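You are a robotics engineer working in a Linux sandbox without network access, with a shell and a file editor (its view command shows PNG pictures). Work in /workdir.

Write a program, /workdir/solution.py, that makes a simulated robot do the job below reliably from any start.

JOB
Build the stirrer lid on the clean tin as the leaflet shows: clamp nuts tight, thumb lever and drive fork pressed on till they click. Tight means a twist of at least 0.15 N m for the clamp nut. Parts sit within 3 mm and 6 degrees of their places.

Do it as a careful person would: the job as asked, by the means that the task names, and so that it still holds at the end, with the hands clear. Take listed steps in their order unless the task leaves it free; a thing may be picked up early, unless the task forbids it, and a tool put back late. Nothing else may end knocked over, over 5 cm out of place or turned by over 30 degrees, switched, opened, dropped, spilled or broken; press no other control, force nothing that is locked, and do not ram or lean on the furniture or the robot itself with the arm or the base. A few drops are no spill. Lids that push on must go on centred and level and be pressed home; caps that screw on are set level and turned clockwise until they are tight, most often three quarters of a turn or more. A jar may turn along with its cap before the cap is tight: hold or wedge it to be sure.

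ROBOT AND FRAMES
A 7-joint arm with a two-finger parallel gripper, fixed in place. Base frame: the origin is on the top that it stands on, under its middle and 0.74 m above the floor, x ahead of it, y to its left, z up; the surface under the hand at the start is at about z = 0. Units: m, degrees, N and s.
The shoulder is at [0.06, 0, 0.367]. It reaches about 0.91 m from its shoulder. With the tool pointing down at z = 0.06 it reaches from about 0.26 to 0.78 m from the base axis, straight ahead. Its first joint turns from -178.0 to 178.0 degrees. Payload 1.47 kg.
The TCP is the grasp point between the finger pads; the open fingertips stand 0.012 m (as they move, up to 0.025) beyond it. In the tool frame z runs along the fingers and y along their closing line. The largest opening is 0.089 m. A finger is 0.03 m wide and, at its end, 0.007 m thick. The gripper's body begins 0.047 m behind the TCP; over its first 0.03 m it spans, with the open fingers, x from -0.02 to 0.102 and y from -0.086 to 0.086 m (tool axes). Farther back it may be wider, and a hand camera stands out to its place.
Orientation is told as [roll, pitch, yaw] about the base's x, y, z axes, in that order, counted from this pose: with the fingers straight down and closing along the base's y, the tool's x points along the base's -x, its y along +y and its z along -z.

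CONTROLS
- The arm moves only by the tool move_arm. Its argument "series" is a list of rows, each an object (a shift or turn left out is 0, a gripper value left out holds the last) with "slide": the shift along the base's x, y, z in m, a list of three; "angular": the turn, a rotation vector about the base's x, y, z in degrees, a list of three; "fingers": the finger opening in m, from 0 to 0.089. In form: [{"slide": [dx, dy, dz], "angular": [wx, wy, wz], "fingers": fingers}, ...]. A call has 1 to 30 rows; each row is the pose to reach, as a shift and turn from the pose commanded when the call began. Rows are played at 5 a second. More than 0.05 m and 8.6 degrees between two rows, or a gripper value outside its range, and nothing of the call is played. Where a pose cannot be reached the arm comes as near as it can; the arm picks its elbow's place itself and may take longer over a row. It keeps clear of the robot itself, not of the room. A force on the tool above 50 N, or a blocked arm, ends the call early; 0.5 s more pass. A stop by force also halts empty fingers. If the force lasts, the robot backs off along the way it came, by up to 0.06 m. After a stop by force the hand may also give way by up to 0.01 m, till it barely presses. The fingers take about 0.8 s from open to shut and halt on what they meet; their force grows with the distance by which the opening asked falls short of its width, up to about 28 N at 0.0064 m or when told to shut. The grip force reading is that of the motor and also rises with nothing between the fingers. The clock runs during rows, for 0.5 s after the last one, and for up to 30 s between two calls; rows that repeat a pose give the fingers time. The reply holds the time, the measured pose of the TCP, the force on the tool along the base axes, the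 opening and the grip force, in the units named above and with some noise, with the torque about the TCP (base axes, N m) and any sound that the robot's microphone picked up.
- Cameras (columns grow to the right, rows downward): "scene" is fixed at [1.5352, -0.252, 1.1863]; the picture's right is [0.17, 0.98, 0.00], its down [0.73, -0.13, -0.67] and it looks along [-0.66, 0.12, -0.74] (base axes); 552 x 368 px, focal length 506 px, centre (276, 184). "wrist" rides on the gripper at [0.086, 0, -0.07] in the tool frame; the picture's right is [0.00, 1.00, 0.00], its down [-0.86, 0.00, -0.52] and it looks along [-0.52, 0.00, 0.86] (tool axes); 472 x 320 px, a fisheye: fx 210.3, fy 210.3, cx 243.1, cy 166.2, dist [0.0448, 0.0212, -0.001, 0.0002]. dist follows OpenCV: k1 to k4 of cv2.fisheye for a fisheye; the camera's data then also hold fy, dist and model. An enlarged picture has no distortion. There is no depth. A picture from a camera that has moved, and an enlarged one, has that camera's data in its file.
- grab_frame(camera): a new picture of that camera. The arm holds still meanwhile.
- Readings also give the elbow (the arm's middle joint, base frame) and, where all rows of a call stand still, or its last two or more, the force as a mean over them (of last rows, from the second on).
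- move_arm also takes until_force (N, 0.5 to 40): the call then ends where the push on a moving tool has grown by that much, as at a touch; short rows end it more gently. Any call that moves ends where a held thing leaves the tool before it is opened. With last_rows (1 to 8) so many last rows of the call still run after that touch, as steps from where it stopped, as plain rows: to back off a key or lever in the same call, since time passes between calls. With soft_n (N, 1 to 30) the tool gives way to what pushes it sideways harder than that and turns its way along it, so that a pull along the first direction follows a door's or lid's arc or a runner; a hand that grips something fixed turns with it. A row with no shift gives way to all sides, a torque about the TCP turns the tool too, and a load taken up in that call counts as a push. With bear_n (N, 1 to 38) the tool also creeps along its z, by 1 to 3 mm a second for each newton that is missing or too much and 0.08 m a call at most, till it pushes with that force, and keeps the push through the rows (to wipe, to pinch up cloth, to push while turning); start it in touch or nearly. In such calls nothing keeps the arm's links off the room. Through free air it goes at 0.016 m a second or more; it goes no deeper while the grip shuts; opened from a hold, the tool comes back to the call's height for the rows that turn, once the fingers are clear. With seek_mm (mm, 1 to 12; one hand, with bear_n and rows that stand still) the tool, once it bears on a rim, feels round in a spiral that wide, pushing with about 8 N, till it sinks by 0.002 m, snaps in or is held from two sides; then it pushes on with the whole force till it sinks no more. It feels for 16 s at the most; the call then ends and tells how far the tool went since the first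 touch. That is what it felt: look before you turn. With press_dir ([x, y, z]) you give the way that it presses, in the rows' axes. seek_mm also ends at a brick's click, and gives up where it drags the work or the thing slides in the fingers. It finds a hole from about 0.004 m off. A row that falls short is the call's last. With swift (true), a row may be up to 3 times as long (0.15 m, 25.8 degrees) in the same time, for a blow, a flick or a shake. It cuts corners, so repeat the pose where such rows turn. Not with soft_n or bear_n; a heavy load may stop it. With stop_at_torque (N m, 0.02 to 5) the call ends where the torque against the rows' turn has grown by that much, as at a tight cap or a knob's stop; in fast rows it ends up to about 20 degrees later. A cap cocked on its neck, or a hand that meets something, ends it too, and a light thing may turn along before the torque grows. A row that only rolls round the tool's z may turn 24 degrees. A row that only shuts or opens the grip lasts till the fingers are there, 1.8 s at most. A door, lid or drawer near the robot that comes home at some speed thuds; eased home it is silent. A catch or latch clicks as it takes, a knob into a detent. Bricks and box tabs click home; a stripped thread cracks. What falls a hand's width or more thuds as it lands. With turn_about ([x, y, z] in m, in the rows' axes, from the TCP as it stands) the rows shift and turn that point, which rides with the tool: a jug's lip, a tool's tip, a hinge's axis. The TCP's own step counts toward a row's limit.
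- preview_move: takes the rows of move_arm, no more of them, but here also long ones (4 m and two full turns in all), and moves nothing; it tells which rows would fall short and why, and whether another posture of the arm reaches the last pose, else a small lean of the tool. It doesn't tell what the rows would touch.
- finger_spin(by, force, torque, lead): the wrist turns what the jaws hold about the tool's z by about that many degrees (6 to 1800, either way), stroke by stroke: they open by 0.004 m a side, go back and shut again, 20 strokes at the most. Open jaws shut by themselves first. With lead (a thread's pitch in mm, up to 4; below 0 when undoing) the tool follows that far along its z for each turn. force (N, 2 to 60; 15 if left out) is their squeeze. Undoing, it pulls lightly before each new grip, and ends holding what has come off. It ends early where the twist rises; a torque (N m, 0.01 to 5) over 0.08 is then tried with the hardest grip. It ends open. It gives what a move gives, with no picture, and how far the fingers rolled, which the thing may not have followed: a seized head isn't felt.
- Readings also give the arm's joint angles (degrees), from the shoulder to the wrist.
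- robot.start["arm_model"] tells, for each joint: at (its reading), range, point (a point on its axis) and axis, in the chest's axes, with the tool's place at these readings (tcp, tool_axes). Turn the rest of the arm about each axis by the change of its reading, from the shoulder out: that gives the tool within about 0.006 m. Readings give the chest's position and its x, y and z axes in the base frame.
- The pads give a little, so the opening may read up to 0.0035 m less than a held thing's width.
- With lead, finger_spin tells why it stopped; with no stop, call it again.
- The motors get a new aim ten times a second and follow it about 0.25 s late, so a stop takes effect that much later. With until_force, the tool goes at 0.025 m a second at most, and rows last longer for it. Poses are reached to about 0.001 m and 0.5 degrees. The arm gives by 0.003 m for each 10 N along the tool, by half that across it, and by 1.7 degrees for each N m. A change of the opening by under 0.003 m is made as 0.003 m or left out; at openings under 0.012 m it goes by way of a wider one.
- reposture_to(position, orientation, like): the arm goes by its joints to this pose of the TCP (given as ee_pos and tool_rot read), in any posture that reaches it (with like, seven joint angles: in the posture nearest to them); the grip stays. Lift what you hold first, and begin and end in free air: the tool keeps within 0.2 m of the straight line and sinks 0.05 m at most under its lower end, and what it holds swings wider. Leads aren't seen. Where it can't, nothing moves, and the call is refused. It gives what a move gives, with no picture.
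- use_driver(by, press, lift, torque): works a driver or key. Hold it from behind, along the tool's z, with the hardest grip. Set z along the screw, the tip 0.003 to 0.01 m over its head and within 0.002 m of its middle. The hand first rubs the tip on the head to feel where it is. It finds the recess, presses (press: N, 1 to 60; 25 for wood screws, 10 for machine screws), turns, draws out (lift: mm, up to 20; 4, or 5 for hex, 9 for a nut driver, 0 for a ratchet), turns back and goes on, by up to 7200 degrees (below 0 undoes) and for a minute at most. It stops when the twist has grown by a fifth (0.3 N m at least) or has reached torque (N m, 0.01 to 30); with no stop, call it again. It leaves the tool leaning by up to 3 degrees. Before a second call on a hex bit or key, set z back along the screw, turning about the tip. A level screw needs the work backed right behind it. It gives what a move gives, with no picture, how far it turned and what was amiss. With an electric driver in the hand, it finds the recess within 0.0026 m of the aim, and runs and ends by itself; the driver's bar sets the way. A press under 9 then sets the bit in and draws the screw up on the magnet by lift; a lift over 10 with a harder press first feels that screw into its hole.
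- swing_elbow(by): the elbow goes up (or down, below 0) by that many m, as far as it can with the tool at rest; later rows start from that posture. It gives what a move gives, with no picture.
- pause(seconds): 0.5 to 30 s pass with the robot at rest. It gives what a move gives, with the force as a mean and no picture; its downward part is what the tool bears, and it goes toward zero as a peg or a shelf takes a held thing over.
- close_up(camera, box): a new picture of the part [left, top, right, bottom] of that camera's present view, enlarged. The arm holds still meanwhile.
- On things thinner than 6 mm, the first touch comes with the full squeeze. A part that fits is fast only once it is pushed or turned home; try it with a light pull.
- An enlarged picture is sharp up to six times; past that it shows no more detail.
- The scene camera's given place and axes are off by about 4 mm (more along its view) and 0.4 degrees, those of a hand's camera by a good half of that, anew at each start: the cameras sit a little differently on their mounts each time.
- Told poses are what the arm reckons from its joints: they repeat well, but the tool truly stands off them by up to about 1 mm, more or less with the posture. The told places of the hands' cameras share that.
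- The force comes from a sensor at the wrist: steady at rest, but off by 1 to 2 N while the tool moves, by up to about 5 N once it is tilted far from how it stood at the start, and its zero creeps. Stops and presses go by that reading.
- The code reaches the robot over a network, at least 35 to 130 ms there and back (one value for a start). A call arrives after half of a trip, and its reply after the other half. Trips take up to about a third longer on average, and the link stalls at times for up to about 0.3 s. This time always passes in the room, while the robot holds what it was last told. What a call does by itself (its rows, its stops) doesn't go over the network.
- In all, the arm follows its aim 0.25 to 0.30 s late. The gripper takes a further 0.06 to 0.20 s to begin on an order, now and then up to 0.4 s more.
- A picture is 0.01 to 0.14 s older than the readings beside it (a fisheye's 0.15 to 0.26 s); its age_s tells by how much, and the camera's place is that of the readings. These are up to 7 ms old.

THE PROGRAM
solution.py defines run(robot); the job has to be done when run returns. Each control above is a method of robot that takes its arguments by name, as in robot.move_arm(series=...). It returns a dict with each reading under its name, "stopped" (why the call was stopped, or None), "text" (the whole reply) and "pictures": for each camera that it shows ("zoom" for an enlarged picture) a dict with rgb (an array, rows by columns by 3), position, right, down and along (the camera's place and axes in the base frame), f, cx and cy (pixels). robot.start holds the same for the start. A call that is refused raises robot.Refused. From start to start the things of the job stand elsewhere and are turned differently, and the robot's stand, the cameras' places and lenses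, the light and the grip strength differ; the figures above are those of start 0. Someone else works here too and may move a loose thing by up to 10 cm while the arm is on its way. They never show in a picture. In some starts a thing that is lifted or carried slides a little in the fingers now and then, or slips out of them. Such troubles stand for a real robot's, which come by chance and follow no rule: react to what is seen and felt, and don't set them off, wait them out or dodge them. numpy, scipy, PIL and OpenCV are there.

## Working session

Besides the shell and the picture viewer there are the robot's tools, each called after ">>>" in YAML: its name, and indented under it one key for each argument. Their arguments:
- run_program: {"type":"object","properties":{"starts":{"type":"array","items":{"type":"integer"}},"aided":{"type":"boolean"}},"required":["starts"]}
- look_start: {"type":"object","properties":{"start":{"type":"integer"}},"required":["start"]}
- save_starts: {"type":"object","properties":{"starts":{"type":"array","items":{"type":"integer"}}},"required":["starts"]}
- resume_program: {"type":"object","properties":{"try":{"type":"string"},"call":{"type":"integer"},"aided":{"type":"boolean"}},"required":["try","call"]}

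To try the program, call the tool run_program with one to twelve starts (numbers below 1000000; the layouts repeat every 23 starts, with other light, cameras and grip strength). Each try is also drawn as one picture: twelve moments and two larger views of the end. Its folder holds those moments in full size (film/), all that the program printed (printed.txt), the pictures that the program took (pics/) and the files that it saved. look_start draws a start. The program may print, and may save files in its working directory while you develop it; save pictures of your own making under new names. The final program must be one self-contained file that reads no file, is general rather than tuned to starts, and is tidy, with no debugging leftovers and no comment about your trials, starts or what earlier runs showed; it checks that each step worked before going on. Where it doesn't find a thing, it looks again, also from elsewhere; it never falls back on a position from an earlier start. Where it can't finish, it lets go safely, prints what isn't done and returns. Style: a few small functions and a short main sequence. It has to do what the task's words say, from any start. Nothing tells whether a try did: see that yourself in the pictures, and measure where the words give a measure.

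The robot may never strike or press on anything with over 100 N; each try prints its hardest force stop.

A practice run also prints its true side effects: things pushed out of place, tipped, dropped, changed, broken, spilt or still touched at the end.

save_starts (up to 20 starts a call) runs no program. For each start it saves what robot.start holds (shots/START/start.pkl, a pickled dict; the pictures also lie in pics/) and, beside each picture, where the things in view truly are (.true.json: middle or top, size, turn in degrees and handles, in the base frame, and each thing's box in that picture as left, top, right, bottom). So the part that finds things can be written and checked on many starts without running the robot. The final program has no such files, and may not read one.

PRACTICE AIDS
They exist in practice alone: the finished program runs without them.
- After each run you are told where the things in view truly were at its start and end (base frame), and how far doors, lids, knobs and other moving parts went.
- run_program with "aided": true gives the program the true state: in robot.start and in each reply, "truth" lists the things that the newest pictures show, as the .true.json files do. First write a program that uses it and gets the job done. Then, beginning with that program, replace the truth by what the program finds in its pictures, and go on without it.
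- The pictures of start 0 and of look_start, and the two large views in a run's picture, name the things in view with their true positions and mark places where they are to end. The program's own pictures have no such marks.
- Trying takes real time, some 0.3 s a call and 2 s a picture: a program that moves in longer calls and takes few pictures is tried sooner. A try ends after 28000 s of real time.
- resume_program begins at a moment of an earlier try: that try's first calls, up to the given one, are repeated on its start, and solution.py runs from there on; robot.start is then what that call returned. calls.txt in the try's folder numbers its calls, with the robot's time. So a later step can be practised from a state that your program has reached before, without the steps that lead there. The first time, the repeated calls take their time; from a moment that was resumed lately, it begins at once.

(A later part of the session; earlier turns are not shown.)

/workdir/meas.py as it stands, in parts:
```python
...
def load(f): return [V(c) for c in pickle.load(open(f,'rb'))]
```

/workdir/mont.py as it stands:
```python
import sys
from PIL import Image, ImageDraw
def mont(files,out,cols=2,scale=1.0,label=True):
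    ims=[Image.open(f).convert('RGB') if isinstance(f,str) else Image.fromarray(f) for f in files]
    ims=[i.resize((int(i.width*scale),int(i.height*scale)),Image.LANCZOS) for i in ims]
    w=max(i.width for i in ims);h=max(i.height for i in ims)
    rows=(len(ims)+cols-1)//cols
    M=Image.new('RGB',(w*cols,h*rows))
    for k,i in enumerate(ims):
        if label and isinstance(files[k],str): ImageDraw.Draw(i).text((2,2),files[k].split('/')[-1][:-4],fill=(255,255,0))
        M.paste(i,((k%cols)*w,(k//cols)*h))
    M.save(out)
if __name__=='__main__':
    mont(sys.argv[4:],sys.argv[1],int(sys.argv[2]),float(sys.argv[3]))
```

```bash
cd /workdir && cat src/f_bench.py src/g_job.py; cat sh.py; cat devlib.py
```

```text
# ---------------------------------------------------------------- moving and looking

class Setback(Exception):
    """Something did not go as it should."""


SURE = 0.3  # the least score of a thing that is seen close by


class Bench:
    """The things as last seen, and the ways to move and look among them."""

    def __init__(self, robot):
        self.arm = Arm(robot)
        self.model = self.arm.model
        self.things = [Thing(Kind("stand", STAND), pose(), loose=False)]
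        self.table = None  # an outline that surely lies on the table
        self.held, self.hold, self.width = None, None, 0  # what is in the hand, its pose there, and its width

    def all(self, name):
        return [thing for thing in self.things if thing.kind.name == name]

    def without(self, thing):
        return [other for other in self.things if other is not thing]

    def check_hold(self):
        if self.held:
            self.held.pose = self.arm.pose @ self.hold
            if self.arm.opening < self.width - 5:
                name, self.held = self.held.kind.name, None
                raise Setback(f"the {name} slipped out of the hand")

    def move(self, goal, step=30.0, touch=None):
        """A straight move; with a touch in newtons, it tells whether that ended it."""
        stopped = self.arm.line(goal, step, **({"until_force": touch} if touch else {}))
        self.check_hold()
        if stopped and not touch:
            raise Setback(f"the arm stopped: {stopped}")
        return bool(stopped)

    def room(self, relief, tools):
        """How far the hand and its load stay over all that is near them."""
        room = hand_room(relief, tools, np.full(len(tools), max(self.arm.opening - 2 * GAP, 0)))
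        if self.held:
            room = np.minimum(room, relief.room(carry(tools @ self.hold, self.held.kind.shape.points), 14))
        return room

    def way(self, relief, goal):
        """Postures that lead to the goal over all things, as low as may be."""
        for height in (0, 120, 200, 280, 360, 440, 520):
            stops = [self.arm.joints]
            for T, least in [(self.arm.pose, height), (goal, height), (goal, 0)]:
                inward = unit((self.model.shoulder - T[:3, 3]) * (1, 1, 0))
                pulls = (0, 50, 100, -50, 150, -100, 200) if least > T[2, 3] else (0,)
                joints, reached = self.model.postures([pose(pull * inward + max(least - T[2, 3], 0) * Z) @ T for pull in pulls])
                if reached.any() and (least > T[2, 3] or len(stops) > 1 or T is goal):
                    stops.append(joints[reached.argmax()])
            legs = [(a, b) for a, b in zip(stops, stops[1:]) if np.abs(a - b).max() > 0.002]
            passed = np.vstack([stops[-1], *(np.linspace(a, b, 2 + int(np.abs(a - b).max() / 0.04))[1:] for a, b in legs)])
            if reached[0] and self.room(relief, self.model.forward(passed)[0]).min() > 15 and arm_room(self.model, relief, passed).min() > -5:
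                return [q for a, b in legs for q in np.linspace(a, b, 2 + int(np.abs((a - b) * (2, 2, 2, 2, 2, 2, 1)).max() / 2))[1:]]
        raise Setback("the arm finds no way")

    def travel(self, goal, opening=None):
        """Goes straight up, across by the joints and straight down to the goal."""
        relief = Relief(self.without(self.held))
        if (lift := 28 - self.room(relief, self.arm.pose[None])[0]) > 2:
            self.move(raised(self.arm.aim, lift))
        if opening is not None and abs(opening - self.arm.opening) > 1:
            self.arm.grip(opening)
        for joints in self.way(relief, raised(goal, max(28 - self.room(relief, goal[None])[0], 0))):
            stopped = self.arm.swing(joints)
            self.check_hold()
            if stopped:
                raise Setback(f"the arm stopped: {stopped}")
        self.move(goal)

    def picture(self, points, margin):
        """A picture from where the hand is of these points and so many mm round them."""
        seen = carry(inv(self.arm.pose @ CAMERA), points)
        rays, pad = seen[:, :2] / np.maximum(seen[:, 2:], 20), margin / max(seen[:, 2].min(), 60)
        low, high = np.clip(rays.min(0) - pad, -0.9, 0.7), np.clip(rays.max(0) + pad, -0.7, 0.85)
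        return self.arm.photo(low, high, min(1250, 1030 / (high - low).max()))

    def viewpoints(self, target, distance):
        """Tool poses from which the camera has a free view of the target, the nearest first."""
        relief = Relief(self.without(self.held))
        tools = np.array([pose(target, Z * yaw) @ turned(Y, tilt) @ DOWN @ pose(-carry(CAMERA, distance * np.array([0, -0.1, 1])))
                          for yaw in range(0, 360, 20) for tilt in (-15, 0, 20, 45)])
        joints, good = self.model.postures(tools)
        good &= (self.room(relief, tools) > 25) & (arm_room(self.model, relief, joints) > 10) & (np.abs(joints[:, 6]) < 2.7)
        sights = np.stack([target + share * ((tools @ CAMERA)[:, :3, 3] - target) for share in np.linspace(0.25, 1, 30)], 1)
        costs = norm(joints - self.arm.joints, axis=1) + 5 * (relief.room(sights, 7) < 0) + 3 * (1 + tools[:, 2, 2])
        return tools[good][np.argsort(costs[good])]

    def lookout(self, reach, height, azimuth):
        return pose(self.model.shoulder * X, Z * azimuth) @ pose((reach, 0, height), Y * -18) @ turned(Z, 180) @ DOWN

    def overview(self, reach, height, azimuths):
        """Pictures of the whole table."""
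        pictures = []
        for azimuth in azimuths if self.arm.pose[1, 3] > 0 else azimuths[::-1]:
            self.travel(self.lookout(reach, height, azimuth))
            pictures.append(self.arm.photo((-0.62, -0.92), (0.62, 0.42), 770))
        return pictures

    def survey(self):
        """Finds all things, and how the camera sits on the hand."""
        self.move(raised(self.arm.pose, max(450 - self.arm.pose[2, 3], 0)))
        x, y, _ = self.arm.pose[:3, 3] - self.model.shoulder
        self.arm.swing(self.model.postures(self.lookout(460, 530, np.degrees(np.arctan2(y, x))))[0][0])
        pictures, camera = self.overview(460, 530, (56, 28, 0, -28, -56)), self.arm.camera
        camera.white += np.nanmedian(pictures[2].image[300:, :, 1:], (0, 1))
        for kind in KINDS.values():
            self.things += search(kind, pictures, self.things, TABLE_AREA, kind.count, kind.rests[:1])
            if kind.name == "jig":
                camera.white += np.nanmedian(surroundings(self.things[1], 25, pictures, self.things)[:, 1:], 0)
                fit(self.things[1], pictures, [], 4, mount_spread=MOUNT_SPREAD)
        self.calibrate(self.things[1], pictures)
        for thing in self.things[2:]:
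            fit(thing, pictures, self.things, 3)
        self.table = cv2.convexHull(np.float32([thing.middle[:2] for thing in self.things[1:]]))

    def calibrate(self, jig, pictures):
        """Looks at the jig from all round, which tells both its place and the camera's."""
        views, pictures = self.viewpoints(carry(jig.pose, np.array([15, 0, 110])), 230), list(pictures)
        joints = self.model.postures(views)[0]
        for twist, lean in zip(np.linspace(-2.6, 2.6, 6), itertools.cycle((-0.2, 0.3))):
            self.travel(views[np.argmin(np.abs(joints[:, 6] - twist) + np.abs(views[:, 2, 0] - lean))])
            pictures.append(self.picture(carry(jig.pose, jig.kind.shape.points), 6))
        for reach in (4, 1.5):
            fit(jig, pictures, self.things, reach, (20, 20, 1, 0.2, 0.2, 20), mount_spread=MOUNT_SPREAD)


TABLE_AREA = (100, -750, 0), (980, 650, 0)
MOUNT_SPREAD = 2.5, 2.5, 2.5, 0.3, 0.3, 0.3


# ---------------------------------------------------------------- handling

IN_HAND = 1.5, 1, 0.15, 0.3, 1, 1
ON_TIN = 1, 1, 0.3, 0.1, 0.1, 0.7


def near(thing):
    return carry(thing.pose, thing.kind.shape.points)


def take(bench, thing, move):
    """Looks at the thing from close by, grips it and lifts it a little."""
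    arm, planned, pictures = bench.arm, thing.middle, []
    bench.travel(raised(thing.pose @ move.grasp, 45), move.width + 2 * GAP)
    for height, reach in [(18, 5), (0, 2)]:
        pictures.append(bench.picture(near(thing), 10))
        if fit(thing, pictures, bench.things, reach, (20, 20, 1, 0.2, 0.2, 20)) < SURE or norm(thing.middle - planned) > 4:
            raise Setback(f"the {thing.kind.name} is not where it was")
        bench.move(raised(thing.pose @ move.grasp, height + 8), 10)
        if height == 0 and bench.move(thing.pose @ move.grasp, 2, touch=5):
            raise Setback(f"the hand met something beside the {thing.kind.name}")
    arm.grip(0)
    if abs(arm.opening + 1 - move.width) > 3:
        raise Setback(f"the grip missed the {thing.kind.name}")
    bench.held, bench.hold, bench.width = thing, inv(move.grasp), move.width
    bench.move(raised(arm.aim, 25), 6)
    see_hold(bench, [bench.picture(near(thing), 10)])


def see_hold(bench, pictures, spread=IN_HAND):
    """Measures how the thing sits in the hand."""
    thing = bench.held
    score = fit(thing, pictures, bench.things, 3, spread, bench.arm.pose[:3, :3])
    bench.hold = inv(bench.arm.pose) @ thing.pose
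    return score


def release(bench):
    bench.held = None
    bench.arm.grip(bench.width + 2 * GAP - 1)
    bench.move(raised(bench.arm.aim, 30), 8)


def set_down(bench, end):
    """Leaves the held thing on the table."""
    bench.travel(raised(end @ inv(bench.hold), 25))
    see_hold(bench, [bench.picture(near(bench.held), 10)])
    bench.move(raised(end @ inv(bench.hold), 4), 10)
    bench.move(raised(end @ inv(bench.hold), -3), 0.7, touch=3)
    bench.held.pose = end
    release(bench)


@dataclass
class Step:
    """A part goes to its place on the seat. Entry and stop are the heights over that place at which it begins to engage,
    and down to which it slides under a light push."""
    part: str
    seat: str
    place: np.ndarray
    entry: float
    stop: float = 0
    finish: object = None


def insert(bench, step, goal):
    """Brings the held part over its place by sight and lowers it by feel."""
    thing, seat = bench.held, bench.all(step.seat)[0]
    place = inv(seat.pose) @ goal

    def over(height, shift=(0, 0, 0)):
        return pose(height * Z + shift) @ seat.pose @ place @ inv(bench.hold)

    pictures, height = [], step.entry
    bench.travel(over(height + 30))
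    for lower in (8, 3):
        pictures.append(bench.picture(np.vstack([near(thing), carry(seat.pose @ place, thing.kind.shape.points)]), 12))
        fit(seat, pictures, bench.things, 2, ON_TIN)
        see_hold(bench, pictures[-1:])
        bench.move(over(height + lower), 10)
    for shift, following in zip(PROBES, PROBES[1:]):
        bench.move(over(step.stop - 4, shift), 1.2, touch=4)
        height = (thing.pose - seat.pose @ place)[2, 3]
        say('height', height)
        if height < step.stop + 2:
            return
        bench.move(over(height + 4, shift))
        bench.move(over(height + 2, following))
    raise Setback(f"the {step.part} does not go in")


def press(bench, place, top, opening, force):
    """Pushes down with the fingertips on a point so high over the place; tells how far over it they got."""
    tools = np.array([place @ pose(Z * (top + fingertip(opening)), Z * yaw) @ DOWN for yaw in (90, -90)])
    joints, reached = bench.model.postures(tools)
    tool = tools[np.argmin(np.abs(joints[:, 6]) + 9 * ~reached)]
    bench.travel(raised(tool, 48), opening)
    bench.move(raised(tool, -3), 2, touch=4)
    bench.move(raised(tool, -16), 1, touch=force)
    over = bench.arm.pose[2, 3] - tool[2, 3]
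    if opening:
        bench.arm.grip(opening + 5)
    bench.move(raised(tool, 55))
    return over


def press_seal(bench, thing, goal):
    say("pressed", press(bench, goal, 14, 13.5, 33))
    thing.pose = goal


PROBES = [np.zeros(3)] + [carry(turned(Z, 360 * k / n), X * radius) for radius, n in [(1, 6), (2, 12)] for k in range(n)]
STEPS = [Step("paddle", "jig", pose(Z * 12), 120),
         Step("lid", "jig", pose(Z * 124.5), 70),
         Step("seal", "lid", pose(Z * 32.5), 38, 34, press_seal),
         *[Step("clamp", "lid", T @ pose((44, 0, 14)), 23) for T in STUDS],
         *[Step("nut", "lid", T @ pose((44, 0, 26)), 11, 6) for T in STUDS],
         Step("slide", "lid", pose((-45.6, 0, 20)), 4),
         Step("spring", "lid", pose((61.9, 0, 24)), 11),
         Step("lever", "lid", pose((30, 0, 44)), 9),
         Step("fork", "lid", pose(Z * 62), 11)]


def fetch(bench, step):
    """Gets a loose part into the hand so that it can go to its place; tells that place."""
    kind = KINDS[step.part]
    goals = np.array([bench.all(step.seat)[0].pose @ step.place @ turned(Z, 360 * k / kind.fold) for k in range(kind.fold)])
    grasps = grasps_of(kind)
    if step.part == "nut":
        along = (grasps[0][:, 2, 2] < -0.999) & (norm(grasps[0][:, :2, 3], axis=1) < 0.5)
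        grasps = tuple(a[along] for a in grasps)
    for _ in range(6):
        plans = [(next_move(bench.model, bench.table, bench.things, thing, goals, grasps), thing) for thing in bench.all(step.part) if thing.loose]
        move, thing = min((plan for plan in plans if plan[0]), key=lambda plan: plan[0].cost, default=(None, None))
        if not move:
            raise Setback(f"no {step.part} can be gripped")
        take(bench, thing, move)
        if np.abs(goals - move.end).sum((1, 2)).min() == 0:
            return move.end
        set_down(bench, move.end)
    raise Setback(f"the {step.part} does not come upright")


def build(bench, step):
    insert(bench, step, goal := fetch(bench, step))
    thing = bench.held
    thing.loose = False
    release(bench)
    if step.finish:
        step.finish(bench, thing, goal)
    fit(thing, [bench.picture(near(thing), 10)], bench.things, 3, (2, 2, 2, 1, 1, 3))
from devlib import *
a=sys.argv[1:];d=glob.glob(f'runs/{a[0]}*')[0];raw='raw' in a;size=([int(x[1:]) for x in a if x[0]=='@'] or [520])[0]
F=[sorted(glob.glob(f'{d}/f{int(x.split(":")[0]):04d}_{(x+":").split(":")[1]}*'))[0] for x in a[1:] if x[0].isdigit()]
show(F,edges=not raw,size=size,cols=min(len(F),1600//size))
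import pickle,json,glob,time,sys
import numpy as np
from mont import mont
def rgb(logim,g=.8): return (255*np.clip((np.exp(np.nan_to_num(logim.astype(np.float32)))-12)/255,0,1)**g).astype(np.uint8)
NAMES={'stirrer paddle':'paddle','stirrer lid':'lid','shaft seal':'seal','rim clamp':'clamp','pouring slide':'slide','lever spring':'spring','clamp nut':'nut','thumb lever':'lever','drive fork':'fork','clamp rest':'rest','leaflet':'leaflet'}
def truth(s):
    L=[]
    for f in sorted(glob.glob(f'/workdir/shots/{s}/pics/*.true.json')):
        for t in json.load(open(f))['things']:
            if not any(t['centre']==u['centre'] for u in L): L.append(t)
    return [(NAMES.get(t['name'],t['name']),np.array(t['centre'])*1000,t['yaw']) for t in L]
import cv2
def load_over(s):
    import core
    mount=core.Camera()
    return [core.Picture(a[0].astype(np.float32),a[1],mount,*a[3:]) for a in pickle.load(open(f'/workdir/runs/008_start{s}/over.pkl','rb'))]
def draw(p,things,k=1,g=.8,col=(0,255,0)):
    import core
    im=cv2.resize(rgb(logs(p),g),None,fx=k,fy=k,interpolation=cv2.INTER_CUBIC)
    for t in things:
        P,_=core.seen_edges(t,p,things)
        for u in (p.project(core.carry(t.pose,P))+.5)*k-.5: cv2.circle(im,tuple(np.round(u*16).astype(int)),10,col,-1,cv2.LINE_AA,4)
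    return im
def yaw(T): return np.degrees(np.arctan2(T[1,0],T[0,0]))

def logs(p):
    m,a,b=np.moveaxis(p.image,-1,0);G=m-(a-b)/3
    return np.dstack([G+a,G,G-b])
def load_fit(path):
    import core
    im,told,mount,white,focal,centre,tool,opening,name,T0,T1,oth=pickle.load(open(path,'rb'))
    p=core.Picture(np.zeros((4,4,3),np.float32),told,core.Camera(mount,white),focal,centre,tool,opening);p.image=im.astype(np.float32)
    return p,core.Thing(core.KINDS[name],T1),T0,[core.Thing(core.KINDS[n],T) for n,T in oth]
def show(paths,out='/workdir/tmp/a.png',size=520,cols=3,edges=True,g=.65):
    import core
    ims=[]
    for f in paths:
        p,t,T0,oth=load_fit(f);k=size/max(p.image.shape[:2])
        im=cv2.resize(rgb(logs(p),g),None,fx=k,fy=k,interpolation=cv2.INTER_AREA if k<1 else cv2.INTER_CUBIC)
        if edges:
            P,_=core.seen_edges(t,p,oth)
            for u in (p.project(core.carry(t.pose,P))+.5)*k-.5: cv2.circle(im,tuple(np.round(u*16).astype(int)),10,(0,255,0),-1,cv2.LINE_AA,4)
        c=np.zeros((size,size,3),np.uint8);c[:im.shape[0],:im.shape[1]]=im[:size,:size];cv2.putText(c,f.split('/')[-1][:-4],(4,14),0,.5,(255,255,0));ims.append(c)
    while len(ims)%cols:ims.append(ims[0]*0)
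    cv2.imwrite(out,np.vstack([np.hstack(ims[i:i+cols]) for i in range(0,len(ims),cols)])[...,::-1])
```

```bash
cd /workdir && ls runs runs/018* runs/018*/* | head -80; python3 -c "
import json
d=json.load(open('shots/10/pics/000_scene.true.json'))
print(d.keys())
for t in d['things']: print(t)
"; ls tmp | head -100
```

```text
runs/018_start10/calls.txt
runs/018_start10/detail.txt
runs/018_start10/f0335_nut.pkl
runs/018_start10/f0337_nut.pkl
runs/018_start10/f0342_nut.pkl
runs/018_start10/f0350_nut.pkl
runs/018_start10/f0362_nut.pkl
runs/018_start10/f0364_nut.pkl
runs/018_start10/f0370_nut.pkl
runs/018_start10/f0377_lid.pkl
runs/018_start10/f0377_nut.pkl
runs/018_start10/f0380_lid.pkl
runs/018_start10/f0380_nut.pkl
runs/018_start10/f0402_nut.pkl
runs/018_start10/f0412_nut.pkl
runs/018_start10/f0422_nut.pkl
runs/018_start10/f0439_nut.pkl
runs/018_start10/film.png
runs/018_start10/log.txt
runs/018_start10/nut.pkl
runs/018_start10/printed.txt
runs/018_start10/solution.py

runs:
002_start0
003_start2
004_start2
005_start1
005_start6
006_start1
006_start6
007_start10
008_start0
008_start1
008_start10
008_start11
008_start2
008_start3
008_start4
008_start5
008_start6
008_start7
008_start8
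008_start9
009_start10
010_start10
011_start10
012_start10
013_start10
014_start10
015_start10
016_start10
017_start10
018_start10

runs/018_start10:
calls.txt
detail.txt
f0335_nut.pkl
f0337_nut.pkl
f0342_nut.pkl
f0350_nut.pkl
f0362_nut.pkl
f0364_nut.pkl
f0370_nut.pkl
f0377_lid.pkl
f0377_nut.pkl
f0380_lid.pkl
f0380_nut.pkl
f0402_nut.pkl
f0412_nut.pkl
f0422_nut.pkl
f0439_nut.pkl
film
film.png
log.txt
nut.pkl
pics
printed.txt
solution.py
dict_keys(['time_s', 'things'])
{'name': 'stirrer paddle', 'centre': [0.768, -0.366, 0.092], 'size': [0.098, 0.098, 0.183], 'yaw': 19.0, 'tilt': 0, 'foot_top_z': [0.0, 0.183], 'box': [392, 190, 440, 274]}
{'name': 'stirrer lid', 'centre': [0.219, -0.23, 0.027], 'size': [0.197, 0.116, 0.053], 'yaw': -39.0, 'tilt': 0, 'foot_top_z': [0.0, 0.053], 'box': [128, 185, 197, 233]}
{'name': 'shaft seal', 'centre': [0.331, 0.035, 0.007], 'size': [0.02, 0.019, 0.014], 'yaw': 168.0, 'tilt': 0, 'foot_top_z': [0.0, 0.014], 'box': [216, 140, 224, 149]}
{'name': 'rim clamp', 'centre': [0.411, -0.488, 0.007], 'size': [0.031, 0.016, 0.024], 'yaw': 64.0, 'tilt': 26, 'foot_top_z': [-0.011, 0.024], 'box': [235, 295, 252, 314]}
{'name': 'rim clamp', 'centre': [0.398, -0.362, 0.007], 'size': [0.031, 0.016, 0.024], 'yaw': 133.0, 'tilt': 26, 'foot_top_z': [-0.011, 0.024], 'box': [231, 246, 248, 263]}
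{'name': 'rim clamp', 'centre': [0.47, -0.519, 0.007], 'size': [0.031, 0.016, 0.024], 'yaw': 0.0, 'tilt': 26, 'foot_top_z': [-0.011, 0.024], 'box': [265, 310, 285, 325]}
{'name': 'rim clamp', 'centre': [0.484, -0.357, 0.007], 'size': [0.031, 0.016, 0.024], 'yaw': -129.0, 'tilt': 26, 'foot_top_z': [-0.011, 0.024], 'box': [272, 245, 288, 261]}
{'name': 'pouring slide', 'centre': [0.647, -0.245, 0.012], 'size': [0.042, 0.025, 0.024], 'yaw': -11.0, 'tilt': 0, 'foot_top_z': [0.0, 0.024], 'box': [341, 208, 360, 222]}
{'name': 'lever spring', 'centre': [0.629, -0.543, 0.009], 'size': [0.014, 0.014, 0.018], 'yaw': 22.0, 'tilt': 0, 'foot_top_z': [0.0, 0.018], 'box': [358, 322, 367, 334]}
{'name': 'clamp nut', 'centre': [0.316, -0.363, 0.011], 'size': [0.022, 0.022, 0.028], 'yaw': 44.0, 'tilt': 90, 'foot_top_z': [0.0, 0.022], 'box': [192, 248, 207, 263]}
{'name': 'clamp nut', 'centre': [0.516, -0.388, 0.011], 'size': [0.022, 0.022, 0.028], 'yaw': -157.0, 'tilt': 90, 'foot_top_z': [0.0, 0.022], 'box': [289, 255, 305, 268]}
{'name': 'clamp nut', 'centre': [0.577, -0.176, 0.011], 'size': [0.022, 0.022, 0.028], 'yaw': 92.0, 'tilt': 90, 'foot_top_z': [0.0, 0.022], 'box': [313, 188, 323, 201]}
{'name': 'clamp nut', 'centre': [0.576, -0.448, 0.011], 'size': [0.022, 0.022, 0.028], 'yaw': 71.0, 'tilt': 90, 'foot_top_z': [0.0, 0.022], 'box': [321, 278, 334, 295]}
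{'name': 'thumb lever', 'centre': [0.322, -0.045, 0.006], 'size': [0.082, 0.018, 0.012], 'yaw': -126.0, 'tilt': 0, 'foot_top_z': [0.0, 0.012], 'box': [202, 153, 227, 174]}
{'name': 'drive fork', 'centre': [0.352, -0.087, 0.008], 'size': [0.048, 0.017, 0.03], 'yaw': -117.0, 'tilt': 100, 'foot_top_z': [-0.003, 0.019], 'box': [215, 165, 227, 180]}
{'name': 'leaflet', 'centre': [0.479, 0.136, 0.133], 'size': [0.42, 0.193, 0.265], 'yaw': -36.0, 'tilt': 0, 'foot_top_z': [0.0, 0.265], 'box': [197, 15, 358, 168]}
a.png
a.txt
b.png
b.txt
leaf.png
m1.pkl
o.png
o0.png
o1.png
o10.png
o11.png
o2.png
o3.png
o4.png
o5.png
o6.png
o7.png
o8.png
o9.png
s1.pkl
s6.pkl
t.py
t1.pkl
t6.pkl
w0.pkl
w1.pkl
w10.pkl
w11.pkl
w2.pkl
w3.pkl
w4.pkl
w5.pkl
w6.pkl
w7.pkl
w8.pkl
w9.pkl
```

View /workdir/start0/pics/000_scene.png

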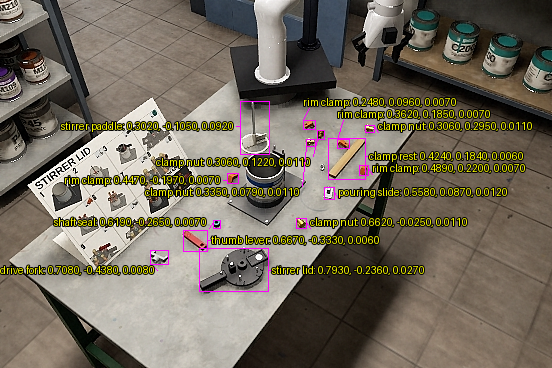

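View /workdir/tmp/leaf.png

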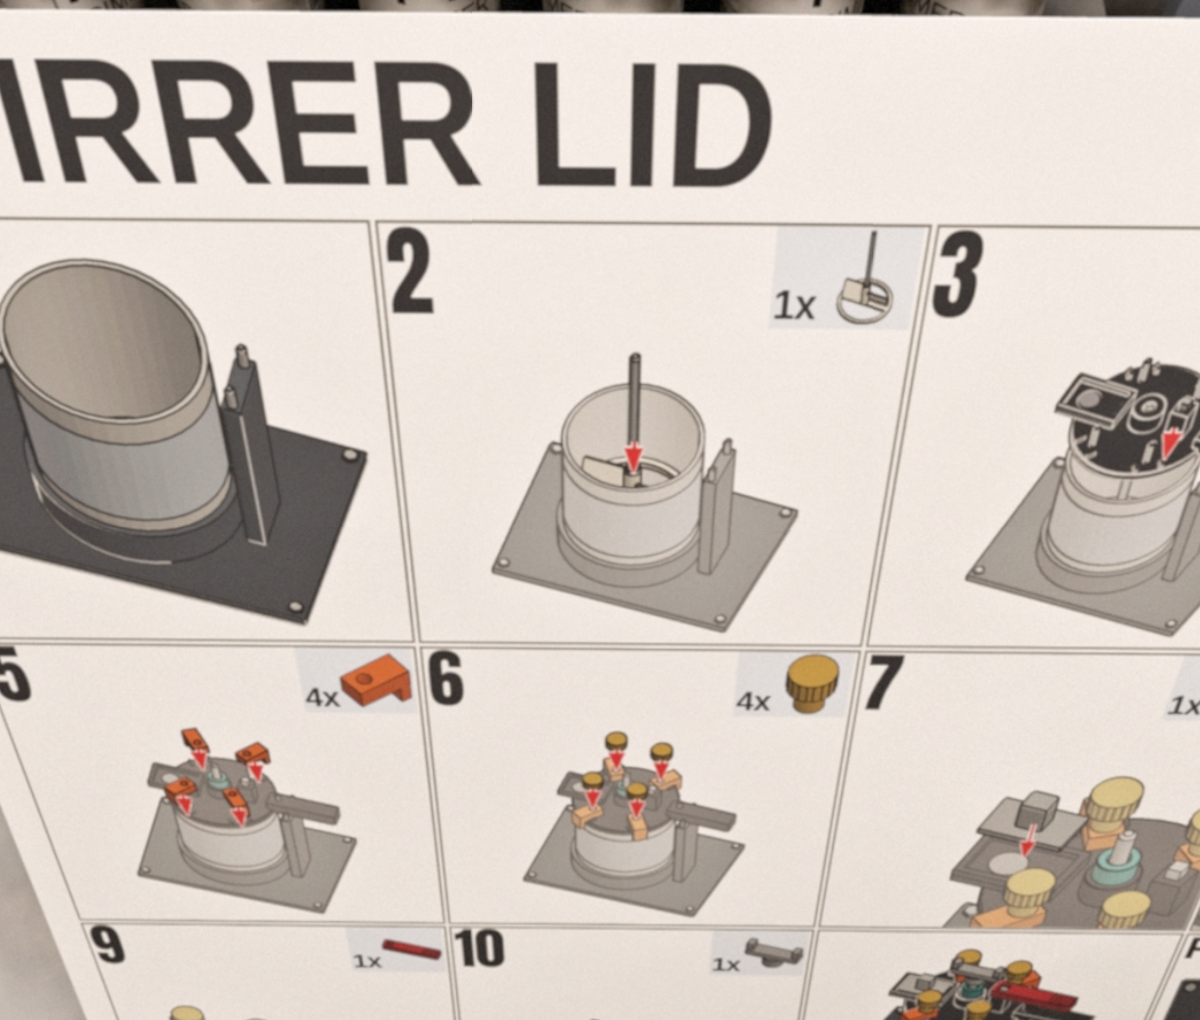

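```bash
cd /workdir && cat runs/018_start10/detail.txt | cut -c1-220; tail -30 runs/018_start10/log.txt | cut -c1-260; tail -30 runs/018_start10/solution.py
```

```text
[329]   plan nut [316.9, -362.3, 10.0] c4.4 w22 t-25/65 to[340.0, -360.0, 0.0] at[-4.6, 0.0, 26.5]
[329]   plan nut [575.6, -448.4, 11.0] c8.1 w22 t-14/-14 to[390.4, -428.7, 11.0] at[8.2, 0.0, 19.9]
[329]   plan nut [577.3, -176.5, 11.4] c4.7 w22 t-25/65 to[440.0, -40.0, 0.0] at[-4.6, -0.0, 25.5]
[329]   plan nut [516.1, -388.4, 11.3] c5.3 w22 t-25/65 to[540.0, -100.0, 0.0] at[-4.6, -0.0, 25.5]
[331]   grip 30.0 -> 30.4 0.0N f[-0.4, -0.0, -0.0]
[335]   fit nut n1 s0.71 d[0.1, 0.2, -0.1] r[-0.0, 0.0, -1.0] at[317.0, -362.2, 9.9]
[337]   fit nut n2 s0.77 d[0.0, 0.1, 0.0] r[-0.1, 0.1, -0.1] at[317.0, -362.1, 9.9]
[339]   line 5 left[0.3, -0.0, 0.0] f[-0.4, -0.1, 0.1] w30.4  
[340]   grip 0.0 -> 22.0 28.1N f[-0.4, 0.0, 0.3]
[342]   fit nut n1 s0.75 d[-0.6, -0.9, -0.0] r[-0.0, 0.4, -0.1] at[318.3, -361.8, 35.2] hand
[349]   line  left[-0.0, -0.3, -0.5] f[-0.3, -0.5, -0.3] w22.0  
[350]   fit nut n1 s0.77 d[1.1, 0.2, -0.0] r[-0.0, 0.4, -0.0] at[340.3, -360.7, 39.1] hand
[351]   line  left[0.6, 0.5, 0.1] f[-0.5, -0.4, -0.2] w22.0  
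[352]   line 3 left[-0.6, -0.4, 1.0] f[-0.5, -0.3, 2.6] w22.0  
[353]   grip 29.0 -> 28.9 0.0N f[-0.4, -0.4, 0.6]
[354]   line  left[-0.2, 0.0, -1.4] f[-0.3, -0.3, 0.1] w28.9  
[354]   plan nut [340.0, -360.0, 13.6] c0.1 w22 t0/0 to[467.8, -206.1, 151.4] at[0.0, 0.0, 26.8]
[354]   plan nut [575.6, -448.4, 11.0] c8.4 w22 t-14/-14 to[552.8, -104.7, 11.0] at[8.2, 0.0, 19.9]
[354]   plan nut [577.3, -176.5, 11.4] c4.7 w22 t-25/65 to[440.0, -40.0, 0.0] at[-4.6, -0.0, 25.5]
[354]   plan nut [516.1, -388.4, 11.3] c5.3 w22 t-25/65 to[540.0, -100.0, 0.0] at[-4.6, -0.0, 25.5]
[356]   grip 30.0 -> 28.9 0.0N f[-0.4, -0.5, 0.0]
[361]   line  left[0.6, 0.0, -0.1] f[-0.4, -0.0, 0.2] w28.9  
[362]   fit nut n1 s0.71 d[-0.7, 0.0, -0.6] r[0.0, 0.0, 0.4] at[339.3, -360.0, 13.0]
[364]   fit nut n2 s0.77 d[-0.2, 0.2, -0.5] r[0.0, 0.1, -5.0] at[339.1, -359.8, 12.6]
[366]   line 5 left[0.1, 0.4, -0.3] f[-0.3, -0.1, 0.2] w28.9  
[367]   grip 0.0 -> 21.6 27.6N f[-0.3, -0.0, 0.4]
[370]   fit nut n1 s0.67 d[-0.0, -0.9, 0.0] r[-0.1, -0.1, -0.0] at[340.1, -359.3, 37.6] hand
[377]   fit lid n1 s0.49 d[0.4, 0.6, 0.0] r[-0.0, -0.0, -0.2] at[443.4, -231.7, 151.7]
[377]   fit nut n1 s0.68 d[0.0, 0.5, 0.0] r[-0.0, 0.1, 0.0] at[468.0, -206.6, 205.7] hand
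[380]   fit lid n2 s0.59 d[0.1, 0.1, -0.0] r[-0.0, -0.0, -0.1] at[443.5, -231.6, 151.7]
[380]   fit nut n1 s0.66 d[0.2, -0.3, 0.0] r[-0.1, -0.0, 0.0] at[468.1, -205.5, 184.2] hand
[382]   line 4 left[-0.2, 0.0, 6.1] f[-0.4, 0.0, -0.3] w21.6 stopped in row 7: the force on 
[382] height 8.083483224160602
[384]   line  left[0.2, -0.1, 0.7] f[-0.3, -0.0, -0.2] w21.6  
[385]   line 4 left[0.3, -0.2, 7.2] f[-0.3, 0.1, -0.4] w21.6 stopped in row 4: the force on 
[385] height 9.18392458402846
[387]   line  left[-0.6, 0.0, 0.4] f[-0.4, -0.1, -0.2] w21.6  
[388]   line 4 left[-0.1, -0.1, 3.2] f[-0.8, -0.4, 0.6] w21.6 stopped in row 7: the force on 
[388] height 5.182950238578712
[389]   grip 30.0 -> 30.4 0.0N f[-0.5, -0.2, 0.2]
[393]   grip 0.0 -> 21.6 27.7N f[-0.8, -0.1, 0.2]
[395]   grip 30.0 -> 30.4 0.1N f[-0.5, -0.3, 0.1]
[397]   grip 0.0 -> 22.0 27.9N f[-0.4, -0.0, 0.2]
[399]   grip 30.0 -> 30.4 0.0N f[-0.4, 0.1, 0.1]
[402]   fit nut n1 s0.67 d[-0.4, -0.2, 0.4] r[0.0, -0.1, -0.1] at[468.2, -204.9, 170.5]
[403]   grip 0.0 -> 21.6 28.0N f[-0.9, -0.1, 0.2]
[405]   grip 30.0 -> 30.4 0.2N f[-0.4, -0.1, 0.1]
[407]   grip 0.0 -> 22.0 27.9N f[-0.7, -0.1, 0.1]
[409]   grip 30.0 -> 29.6 0.1N f[-0.5, 0.1, 0.2]
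[412]   fit nut n1 s0.66 d[0.1, 0.0, -2.0] r[-0.0, -0.0, -0.0] at[468.3, -204.8, 168.5]
[413]   grip 0.0 -> 21.6 27.8N f[-1.0, -0.4, 0.4]
[415]   grip 30.0 -> 30.4 0.1N f[-0.5, -0.1, 0.1]
[417]   grip 0.0 -> 22.0 28.0N f[-1.0, -0.5, 0.2]
[419]   grip 30.0 -> 30.4 0.0N f[-0.4, -0.1, 0.1]
[422]   fit nut n1 s0.65 d[-0.1, -0.1, -1.1] r[-0.0, -0.0, -0.0] at[468.2, -205.0, 167.5]
[423]   grip 0.0 -> 22.0 28.1N f[-1.0, -0.4, 0.2]
[425]   grip 30.0 -> 30.4 0.0N f[-0.6, -0.0, 0.0]
[427]   grip 0.0 -> 22.0 28.0N f[-0.6, -0.2, 0.1]
[428] TEXT {'stopped': 'stopped in row 12: the torque grew by the amount asked; the commanded pose is now the measured one', 't': 550.3, 'ee_pos': [0.4681, -0.205, 0.1915], 'tool_rot': [0.3, 0.0, 94.8], 'ft_force': [-1.9
[437]   grip 30.0 -> 30.4 0.0N f[-0.7, 0.1, 0.3]
[439]   fit nut n1 s0.67 d[0.6, -0.3, -2.5] r[0.0, 0.1, 0.0] at[468.7, -205.3, 165.0]
410 move_arm {} rows=14 t=515.2 ee_pos=[468.3, -205.0, 194.3] tool_rot=[0.4, 0.2, -60.3] ft_force=[-0.4, 0.1, -0.2] mean force=[-0.42, 0.01, 0.08] ft_torque=[-0.02, -0.05, -0.01] width=29.6 gripper_force=0.1
411 close_up {'camera': 'wrist'} rows=0 
412 close_up {'camera': 'wrist'} rows=0 
413 move_arm {} rows=1 t=516.6 ee_pos=[468.0, -205.2, 194.4] tool_rot=[0.3, 0.1, -60.3] ft_force=[-1.1, -0.9, 0.3] mean force=[-1.01, -0.42, 0.37] ft_torque=[0.0, 0.01, 0.0] width=21.6 gripper_force=27.8
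414 move_arm {'stop_at_torque': 0.1} rows=16 t=521.2 ee_pos=[468.4, -205.6, 193.5] tool_rot=[0.4, 0.1, 19.9] ft_force=[-0.4, -0.2, 0.3] mean force=[-0.64, -0.21, 0.22] ft_torque=[0.05, -0.02, -0.03] width=21.6 gripper_force=28.4
415 move_arm {} rows=1 t=522.4 ee_pos=[468.4, -205.6, 193.5] tool_rot=[0.4, 0.1, 19.9] ft_force=[-0.5, 0.1, 0.2] mean force=[-0.46, -0.06, 0.11] ft_torque=[-0.01, -0.06, -0.01] width=30.4 gripper_force=0.1
416 move_arm {} rows=14 t=525.8 ee_pos=[468.9, -205.3, 193.7] tool_rot=[0.5, 0.3, -60.4] ft_force=[-0.5, 0.0, -0.1] mean force=[-0.48, -0.1, -0.01] ft_torque=[-0.01, -0.06, 0.01] width=30.4 gripper_force=0.1
417 move_arm {} rows=1 t=526.9 ee_pos=[468.6, -205.6, 193.7] tool_rot=[0.5, 0.2, -60.5] ft_force=[-1.2, -0.9, 0.3] mean force=[-1.05, -0.48, 0.18] ft_torque=[0.01, -0.06, 0.01] width=22.0 gripper_force=28.0
418 move_arm {'stop_at_torque': 0.1} rows=16 t=531.1 ee_pos=[468.3, -205.5, 193.0] tool_rot=[0.5, 0.3, 20.0] ft_force=[-0.3, -0.1, 0.1] mean force=[-0.26, -0.2, 0.22] ft_torque=[0.02, -0.03, -0.02] width=22.0 gripper_force=27.5
419 move_arm {} rows=1 t=532.1 ee_pos=[468.3, -205.5, 193.0] tool_rot=[0.5, 0.4, 20.0] ft_force=[-0.4, -0.1, 0.2] mean force=[-0.35, -0.06, 0.11] ft_torque=[0.0, -0.05, 0.0] width=30.4 gripper_force=0.0
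420 move_arm {} rows=14 t=535.5 ee_pos=[468.5, -204.8, 193.1] tool_rot=[0.4, 0.2, -60.1] ft_force=[-0.5, 0.1, -0.1] mean force=[-0.68, -0.02, 0.16] ft_torque=[-0.01, -0.06, -0.01] width=30.4 gripper_force=0.0
421 close_up {'camera': 'wrist'} rows=0 
422 close_up {'camera': 'wrist'} rows=0 
423 move_arm {} rows=1 t=536.9 ee_pos=[468.2, -205.1, 193.2] tool_rot=[0.5, 0.2, -60.2] ft_force=[-1.2, -1.1, 0.2] mean force=[-0.95, -0.39, 0.2] ft_torque=[0.0, -0.08, -0.01] width=22.0 gripper_force=28.1
424 move_arm {'stop_at_torque': 0.1} rows=16 t=541.9 ee_pos=[468.1, -205.5, 192.3] tool_rot=[0.3, 0.3, 19.9] ft_force=[-0.6, 0.3, 0.0] mean force=[-0.58, 0.34, 0.07] ft_torque=[0.01, -0.07, -0.03] width=21.6 gripper_force=27.5
425 move_arm {} rows=1 t=542.8 ee_pos=[468.1, -205.5, 192.3] tool_rot=[0.3, 0.3, 19.9] ft_force=[-0.5, -0.2, 0.1] mean force=[-0.56, -0.01, 0.0] ft_torque=[0.02, -0.06, -0.01] width=30.4 gripper_force=0.0
426 move_arm {} rows=14 t=546.2 ee_pos=[468.1, -205.0, 192.0] tool_rot=[0.3, 0.2, -60.3] ft_force=[-0.5, -0.1, 0.2] mean force=[-0.49, 0.01, 0.01] ft_torque=[0.01, -0.06, -0.01] width=30.4 gripper_force=0.1
427 move_arm {} rows=1 t=547.4 ee_pos=[468.1, -205.1, 192.0] tool_rot=[0.3, 0.2, -60.3] ft_force=[-0.7, -0.2, 0.2] mean force=[-0.62, -0.17, 0.14] ft_torque=[0.0, -0.07, 0.01] width=22.0 gripper_force=28.0
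428 move_arm {'stop_at_torque': 0.1} rows=16 t=550.3 ee_pos=[468.1, -205.0, 191.5] tool_rot=[0.3, 0.0, 94.8] ft_force=[-1.9, 1.8, 0.8] ft_torque=[0.07, -0.05, -0.12] width=21.6 gripper_force=27.8 STOP stopped in row 12: the torque grew by the amount asked; the
429 move_arm {} rows=4 t=551.7 ee_pos=[468.7, -205.9, 191.7] tool_rot=[0.2, 0.1, 91.3] ft_force=[-0.9, -0.1, 0.1] mean force=[-0.37, 0.09, 0.16] ft_torque=[0.09, -0.09, 0.07] width=21.6 gripper_force=27.7
430 move_arm {} rows=4 t=553.1 ee_pos=[468.7, -205.8, 191.7] tool_rot=[0.2, 0.1, 87.3] ft_force=[-0.4, 0.3, -0.1] mean force=[-0.49, 0.09, 0.08] ft_torque=[0.03, -0.08, 0.19] width=21.6 gripper_force=27.7
431 move_arm {} rows=4 t=554.5 ee_pos=[468.8, -205.7, 191.7] tool_rot=[0.2, 0.0, 83.6] ft_force=[-0.7, 0.1, 0.0] mean force=[-0.58, -0.08, 0.05] ft_torque=[-0.01, -0.06, 0.18] width=21.6 gripper_force=27.7
432 move_arm {} rows=4 t=555.9 ee_pos=[468.8, -205.6, 191.7] tool_rot=[0.1, 0.0, 79.6] ft_force=[-0.2, 0.0, 0.2] mean force=[-0.57, 0.07, 0.09] ft_torque=[0.01, -0.06, 0.22] width=21.6 gripper_force=28.0
433 move_arm {} rows=4 t=557.2 ee_pos=[468.9, -205.4, 191.7] tool_rot=[0.1, 0.0, 75.5] ft_force=[-0.4, 0.1, -0.2] mean force=[-0.58, 0.08, 0.13] ft_torque=[0.0, -0.09, 0.21] width=22.0 gripper_force=28.1
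434 move_arm {} rows=4 t=558.6 ee_pos=[468.9, -205.1, 191.6] tool_rot=[0.1, 0.0, 71.2] ft_force=[-0.5, 0.1, 0.1] mean force=[-0.56, 0.1, 0.09] ft_torque=[-0.01, -0.09, 0.2] width=22.0 gripper_force=27.4
435 move_arm {} rows=4 t=560.0 ee_pos=[468.6, -205.4, 191.6] tool_rot=[0.2, 0.1, 67.3] ft_force=[-0.1, 0.4, 0.8] mean force=[0.54, 0.47, 0.23] ft_torque=[0.01, -0.01, 0.18] width=22.0 gripper_force=28.1
436 move_arm {} rows=4 t=561.4 ee_pos=[468.5, -205.6, 191.6] tool_rot=[0.2, 0.0, 63.3] ft_force=[-0.8, 0.0, 0.7] mean force=[-0.45, 0.04, 0.33] ft_torque=[0.0, -0.03, 0.09] width=21.6 gripper_force=27.8
437 move_arm {} rows=1 t=562.6 ee_pos=[468.5, -205.6, 191.5] tool_rot=[0.2, 0.0, 63.3] ft_force=[-0.5, -0.1, 0.2] mean force=[-0.68, 0.1, 0.27] ft_torque=[0.01, -0.05, -0.01] width=30.4 gripper_force=0.0
438 close_up {'camera': 'wrist'} rows=0 
439 close_up {'camera': 'wrist'} rows=0 
Arm.grip = _g
def begin(robot):
    PX[0] = Proxy(robot); b = Bench(PX[0]); b.survey(); say('mount', p6(b.arm.camera.mount)); dump(b, 'st0.pkl'); print('survey', PX[0].n, round(time.time() - T0)); return b
def steps(b, first, last):
    for k in range(first, last):
        say('STEP', k, STEPS[k].part)
        try: build(b, STEPS[k])
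        except Exception as e:
            print('step', k, 'failed', repr(e), PX[0].n); say(traceback.format_exc()); return
        dump(b, f'st{k + 1}.pkl'); t = [t for t in b.things if t.kind.name == STEPS[k].part and not t.loose]
        G = b.all(STEPS[k].seat)[0].pose @ STEPS[k].place; t = min(t, key=lambda t: norm(t.pose[:3, 3] - G[:3, 3]))
        print(k, STEPS[k].part, f'n{PX[0].n} {time.time() - T0:.0f}s s{t.score:.2f}', p6(inv(G) @ t.pose))
def run(robot):
    b=restore(robot,'/workdir/runs/015_start10/st7.pkl');a=b.arm;step=STEPS[7]
    goal=fetch(b,step);insert(b,step,goal);t=b.held;print('over',p6(inv(goal)@t.pose),PX[0].n);dump(b,'nut.pkl');b.held=None
    C=a.pose.copy();C[:3,:3]=(turned(Z,160)@DOWN)[:3,:3]
    def roll(by,drop,step=20,**o):
        n=int(np.ceil(abs(by)/step));rows=[{'slide':[0,0,-drop*k/n/1000],'angular':[0,0,-by*k/n]} for k in list(range(1,n+1))+[n,n]]
        r=a.note(a.robot.move_arm(series=rows,**o));a.aim=a.pose
        if by>0:print('roll',by,r1(a.pose[:3,3]-C[:3,3]),r1(a.force),r['ft_torque'],r['joint angles'][6],r['width'],(r['stopped'] or '')[:200],r.get('sound') or '')
        return r['stopped']
    a.grip(30);a.line(raised(C,3));a.line(C)
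    roll(-140,0)
    for k in range(11):
        a.grip(0);s=roll(280,.7,stop_at_torque=.1)
        if s:break
        a.grip(30);roll(-280,0,24)
        if k%2:fit(t,[b.picture(near(t),10)],b.things,3,(.3,.3,4,.3,.3,3));print(p6(inv(goal)@t.pose),round(t.score,2))
    for k in range(8):roll(4,0,2)
    a.grip(30);fit(t,[b.picture(near(t),10)],b.things,3,(.3,.3,4,.3,.3,3));print(p6(inv(goal)@t.pose),round(t.score,2))
```

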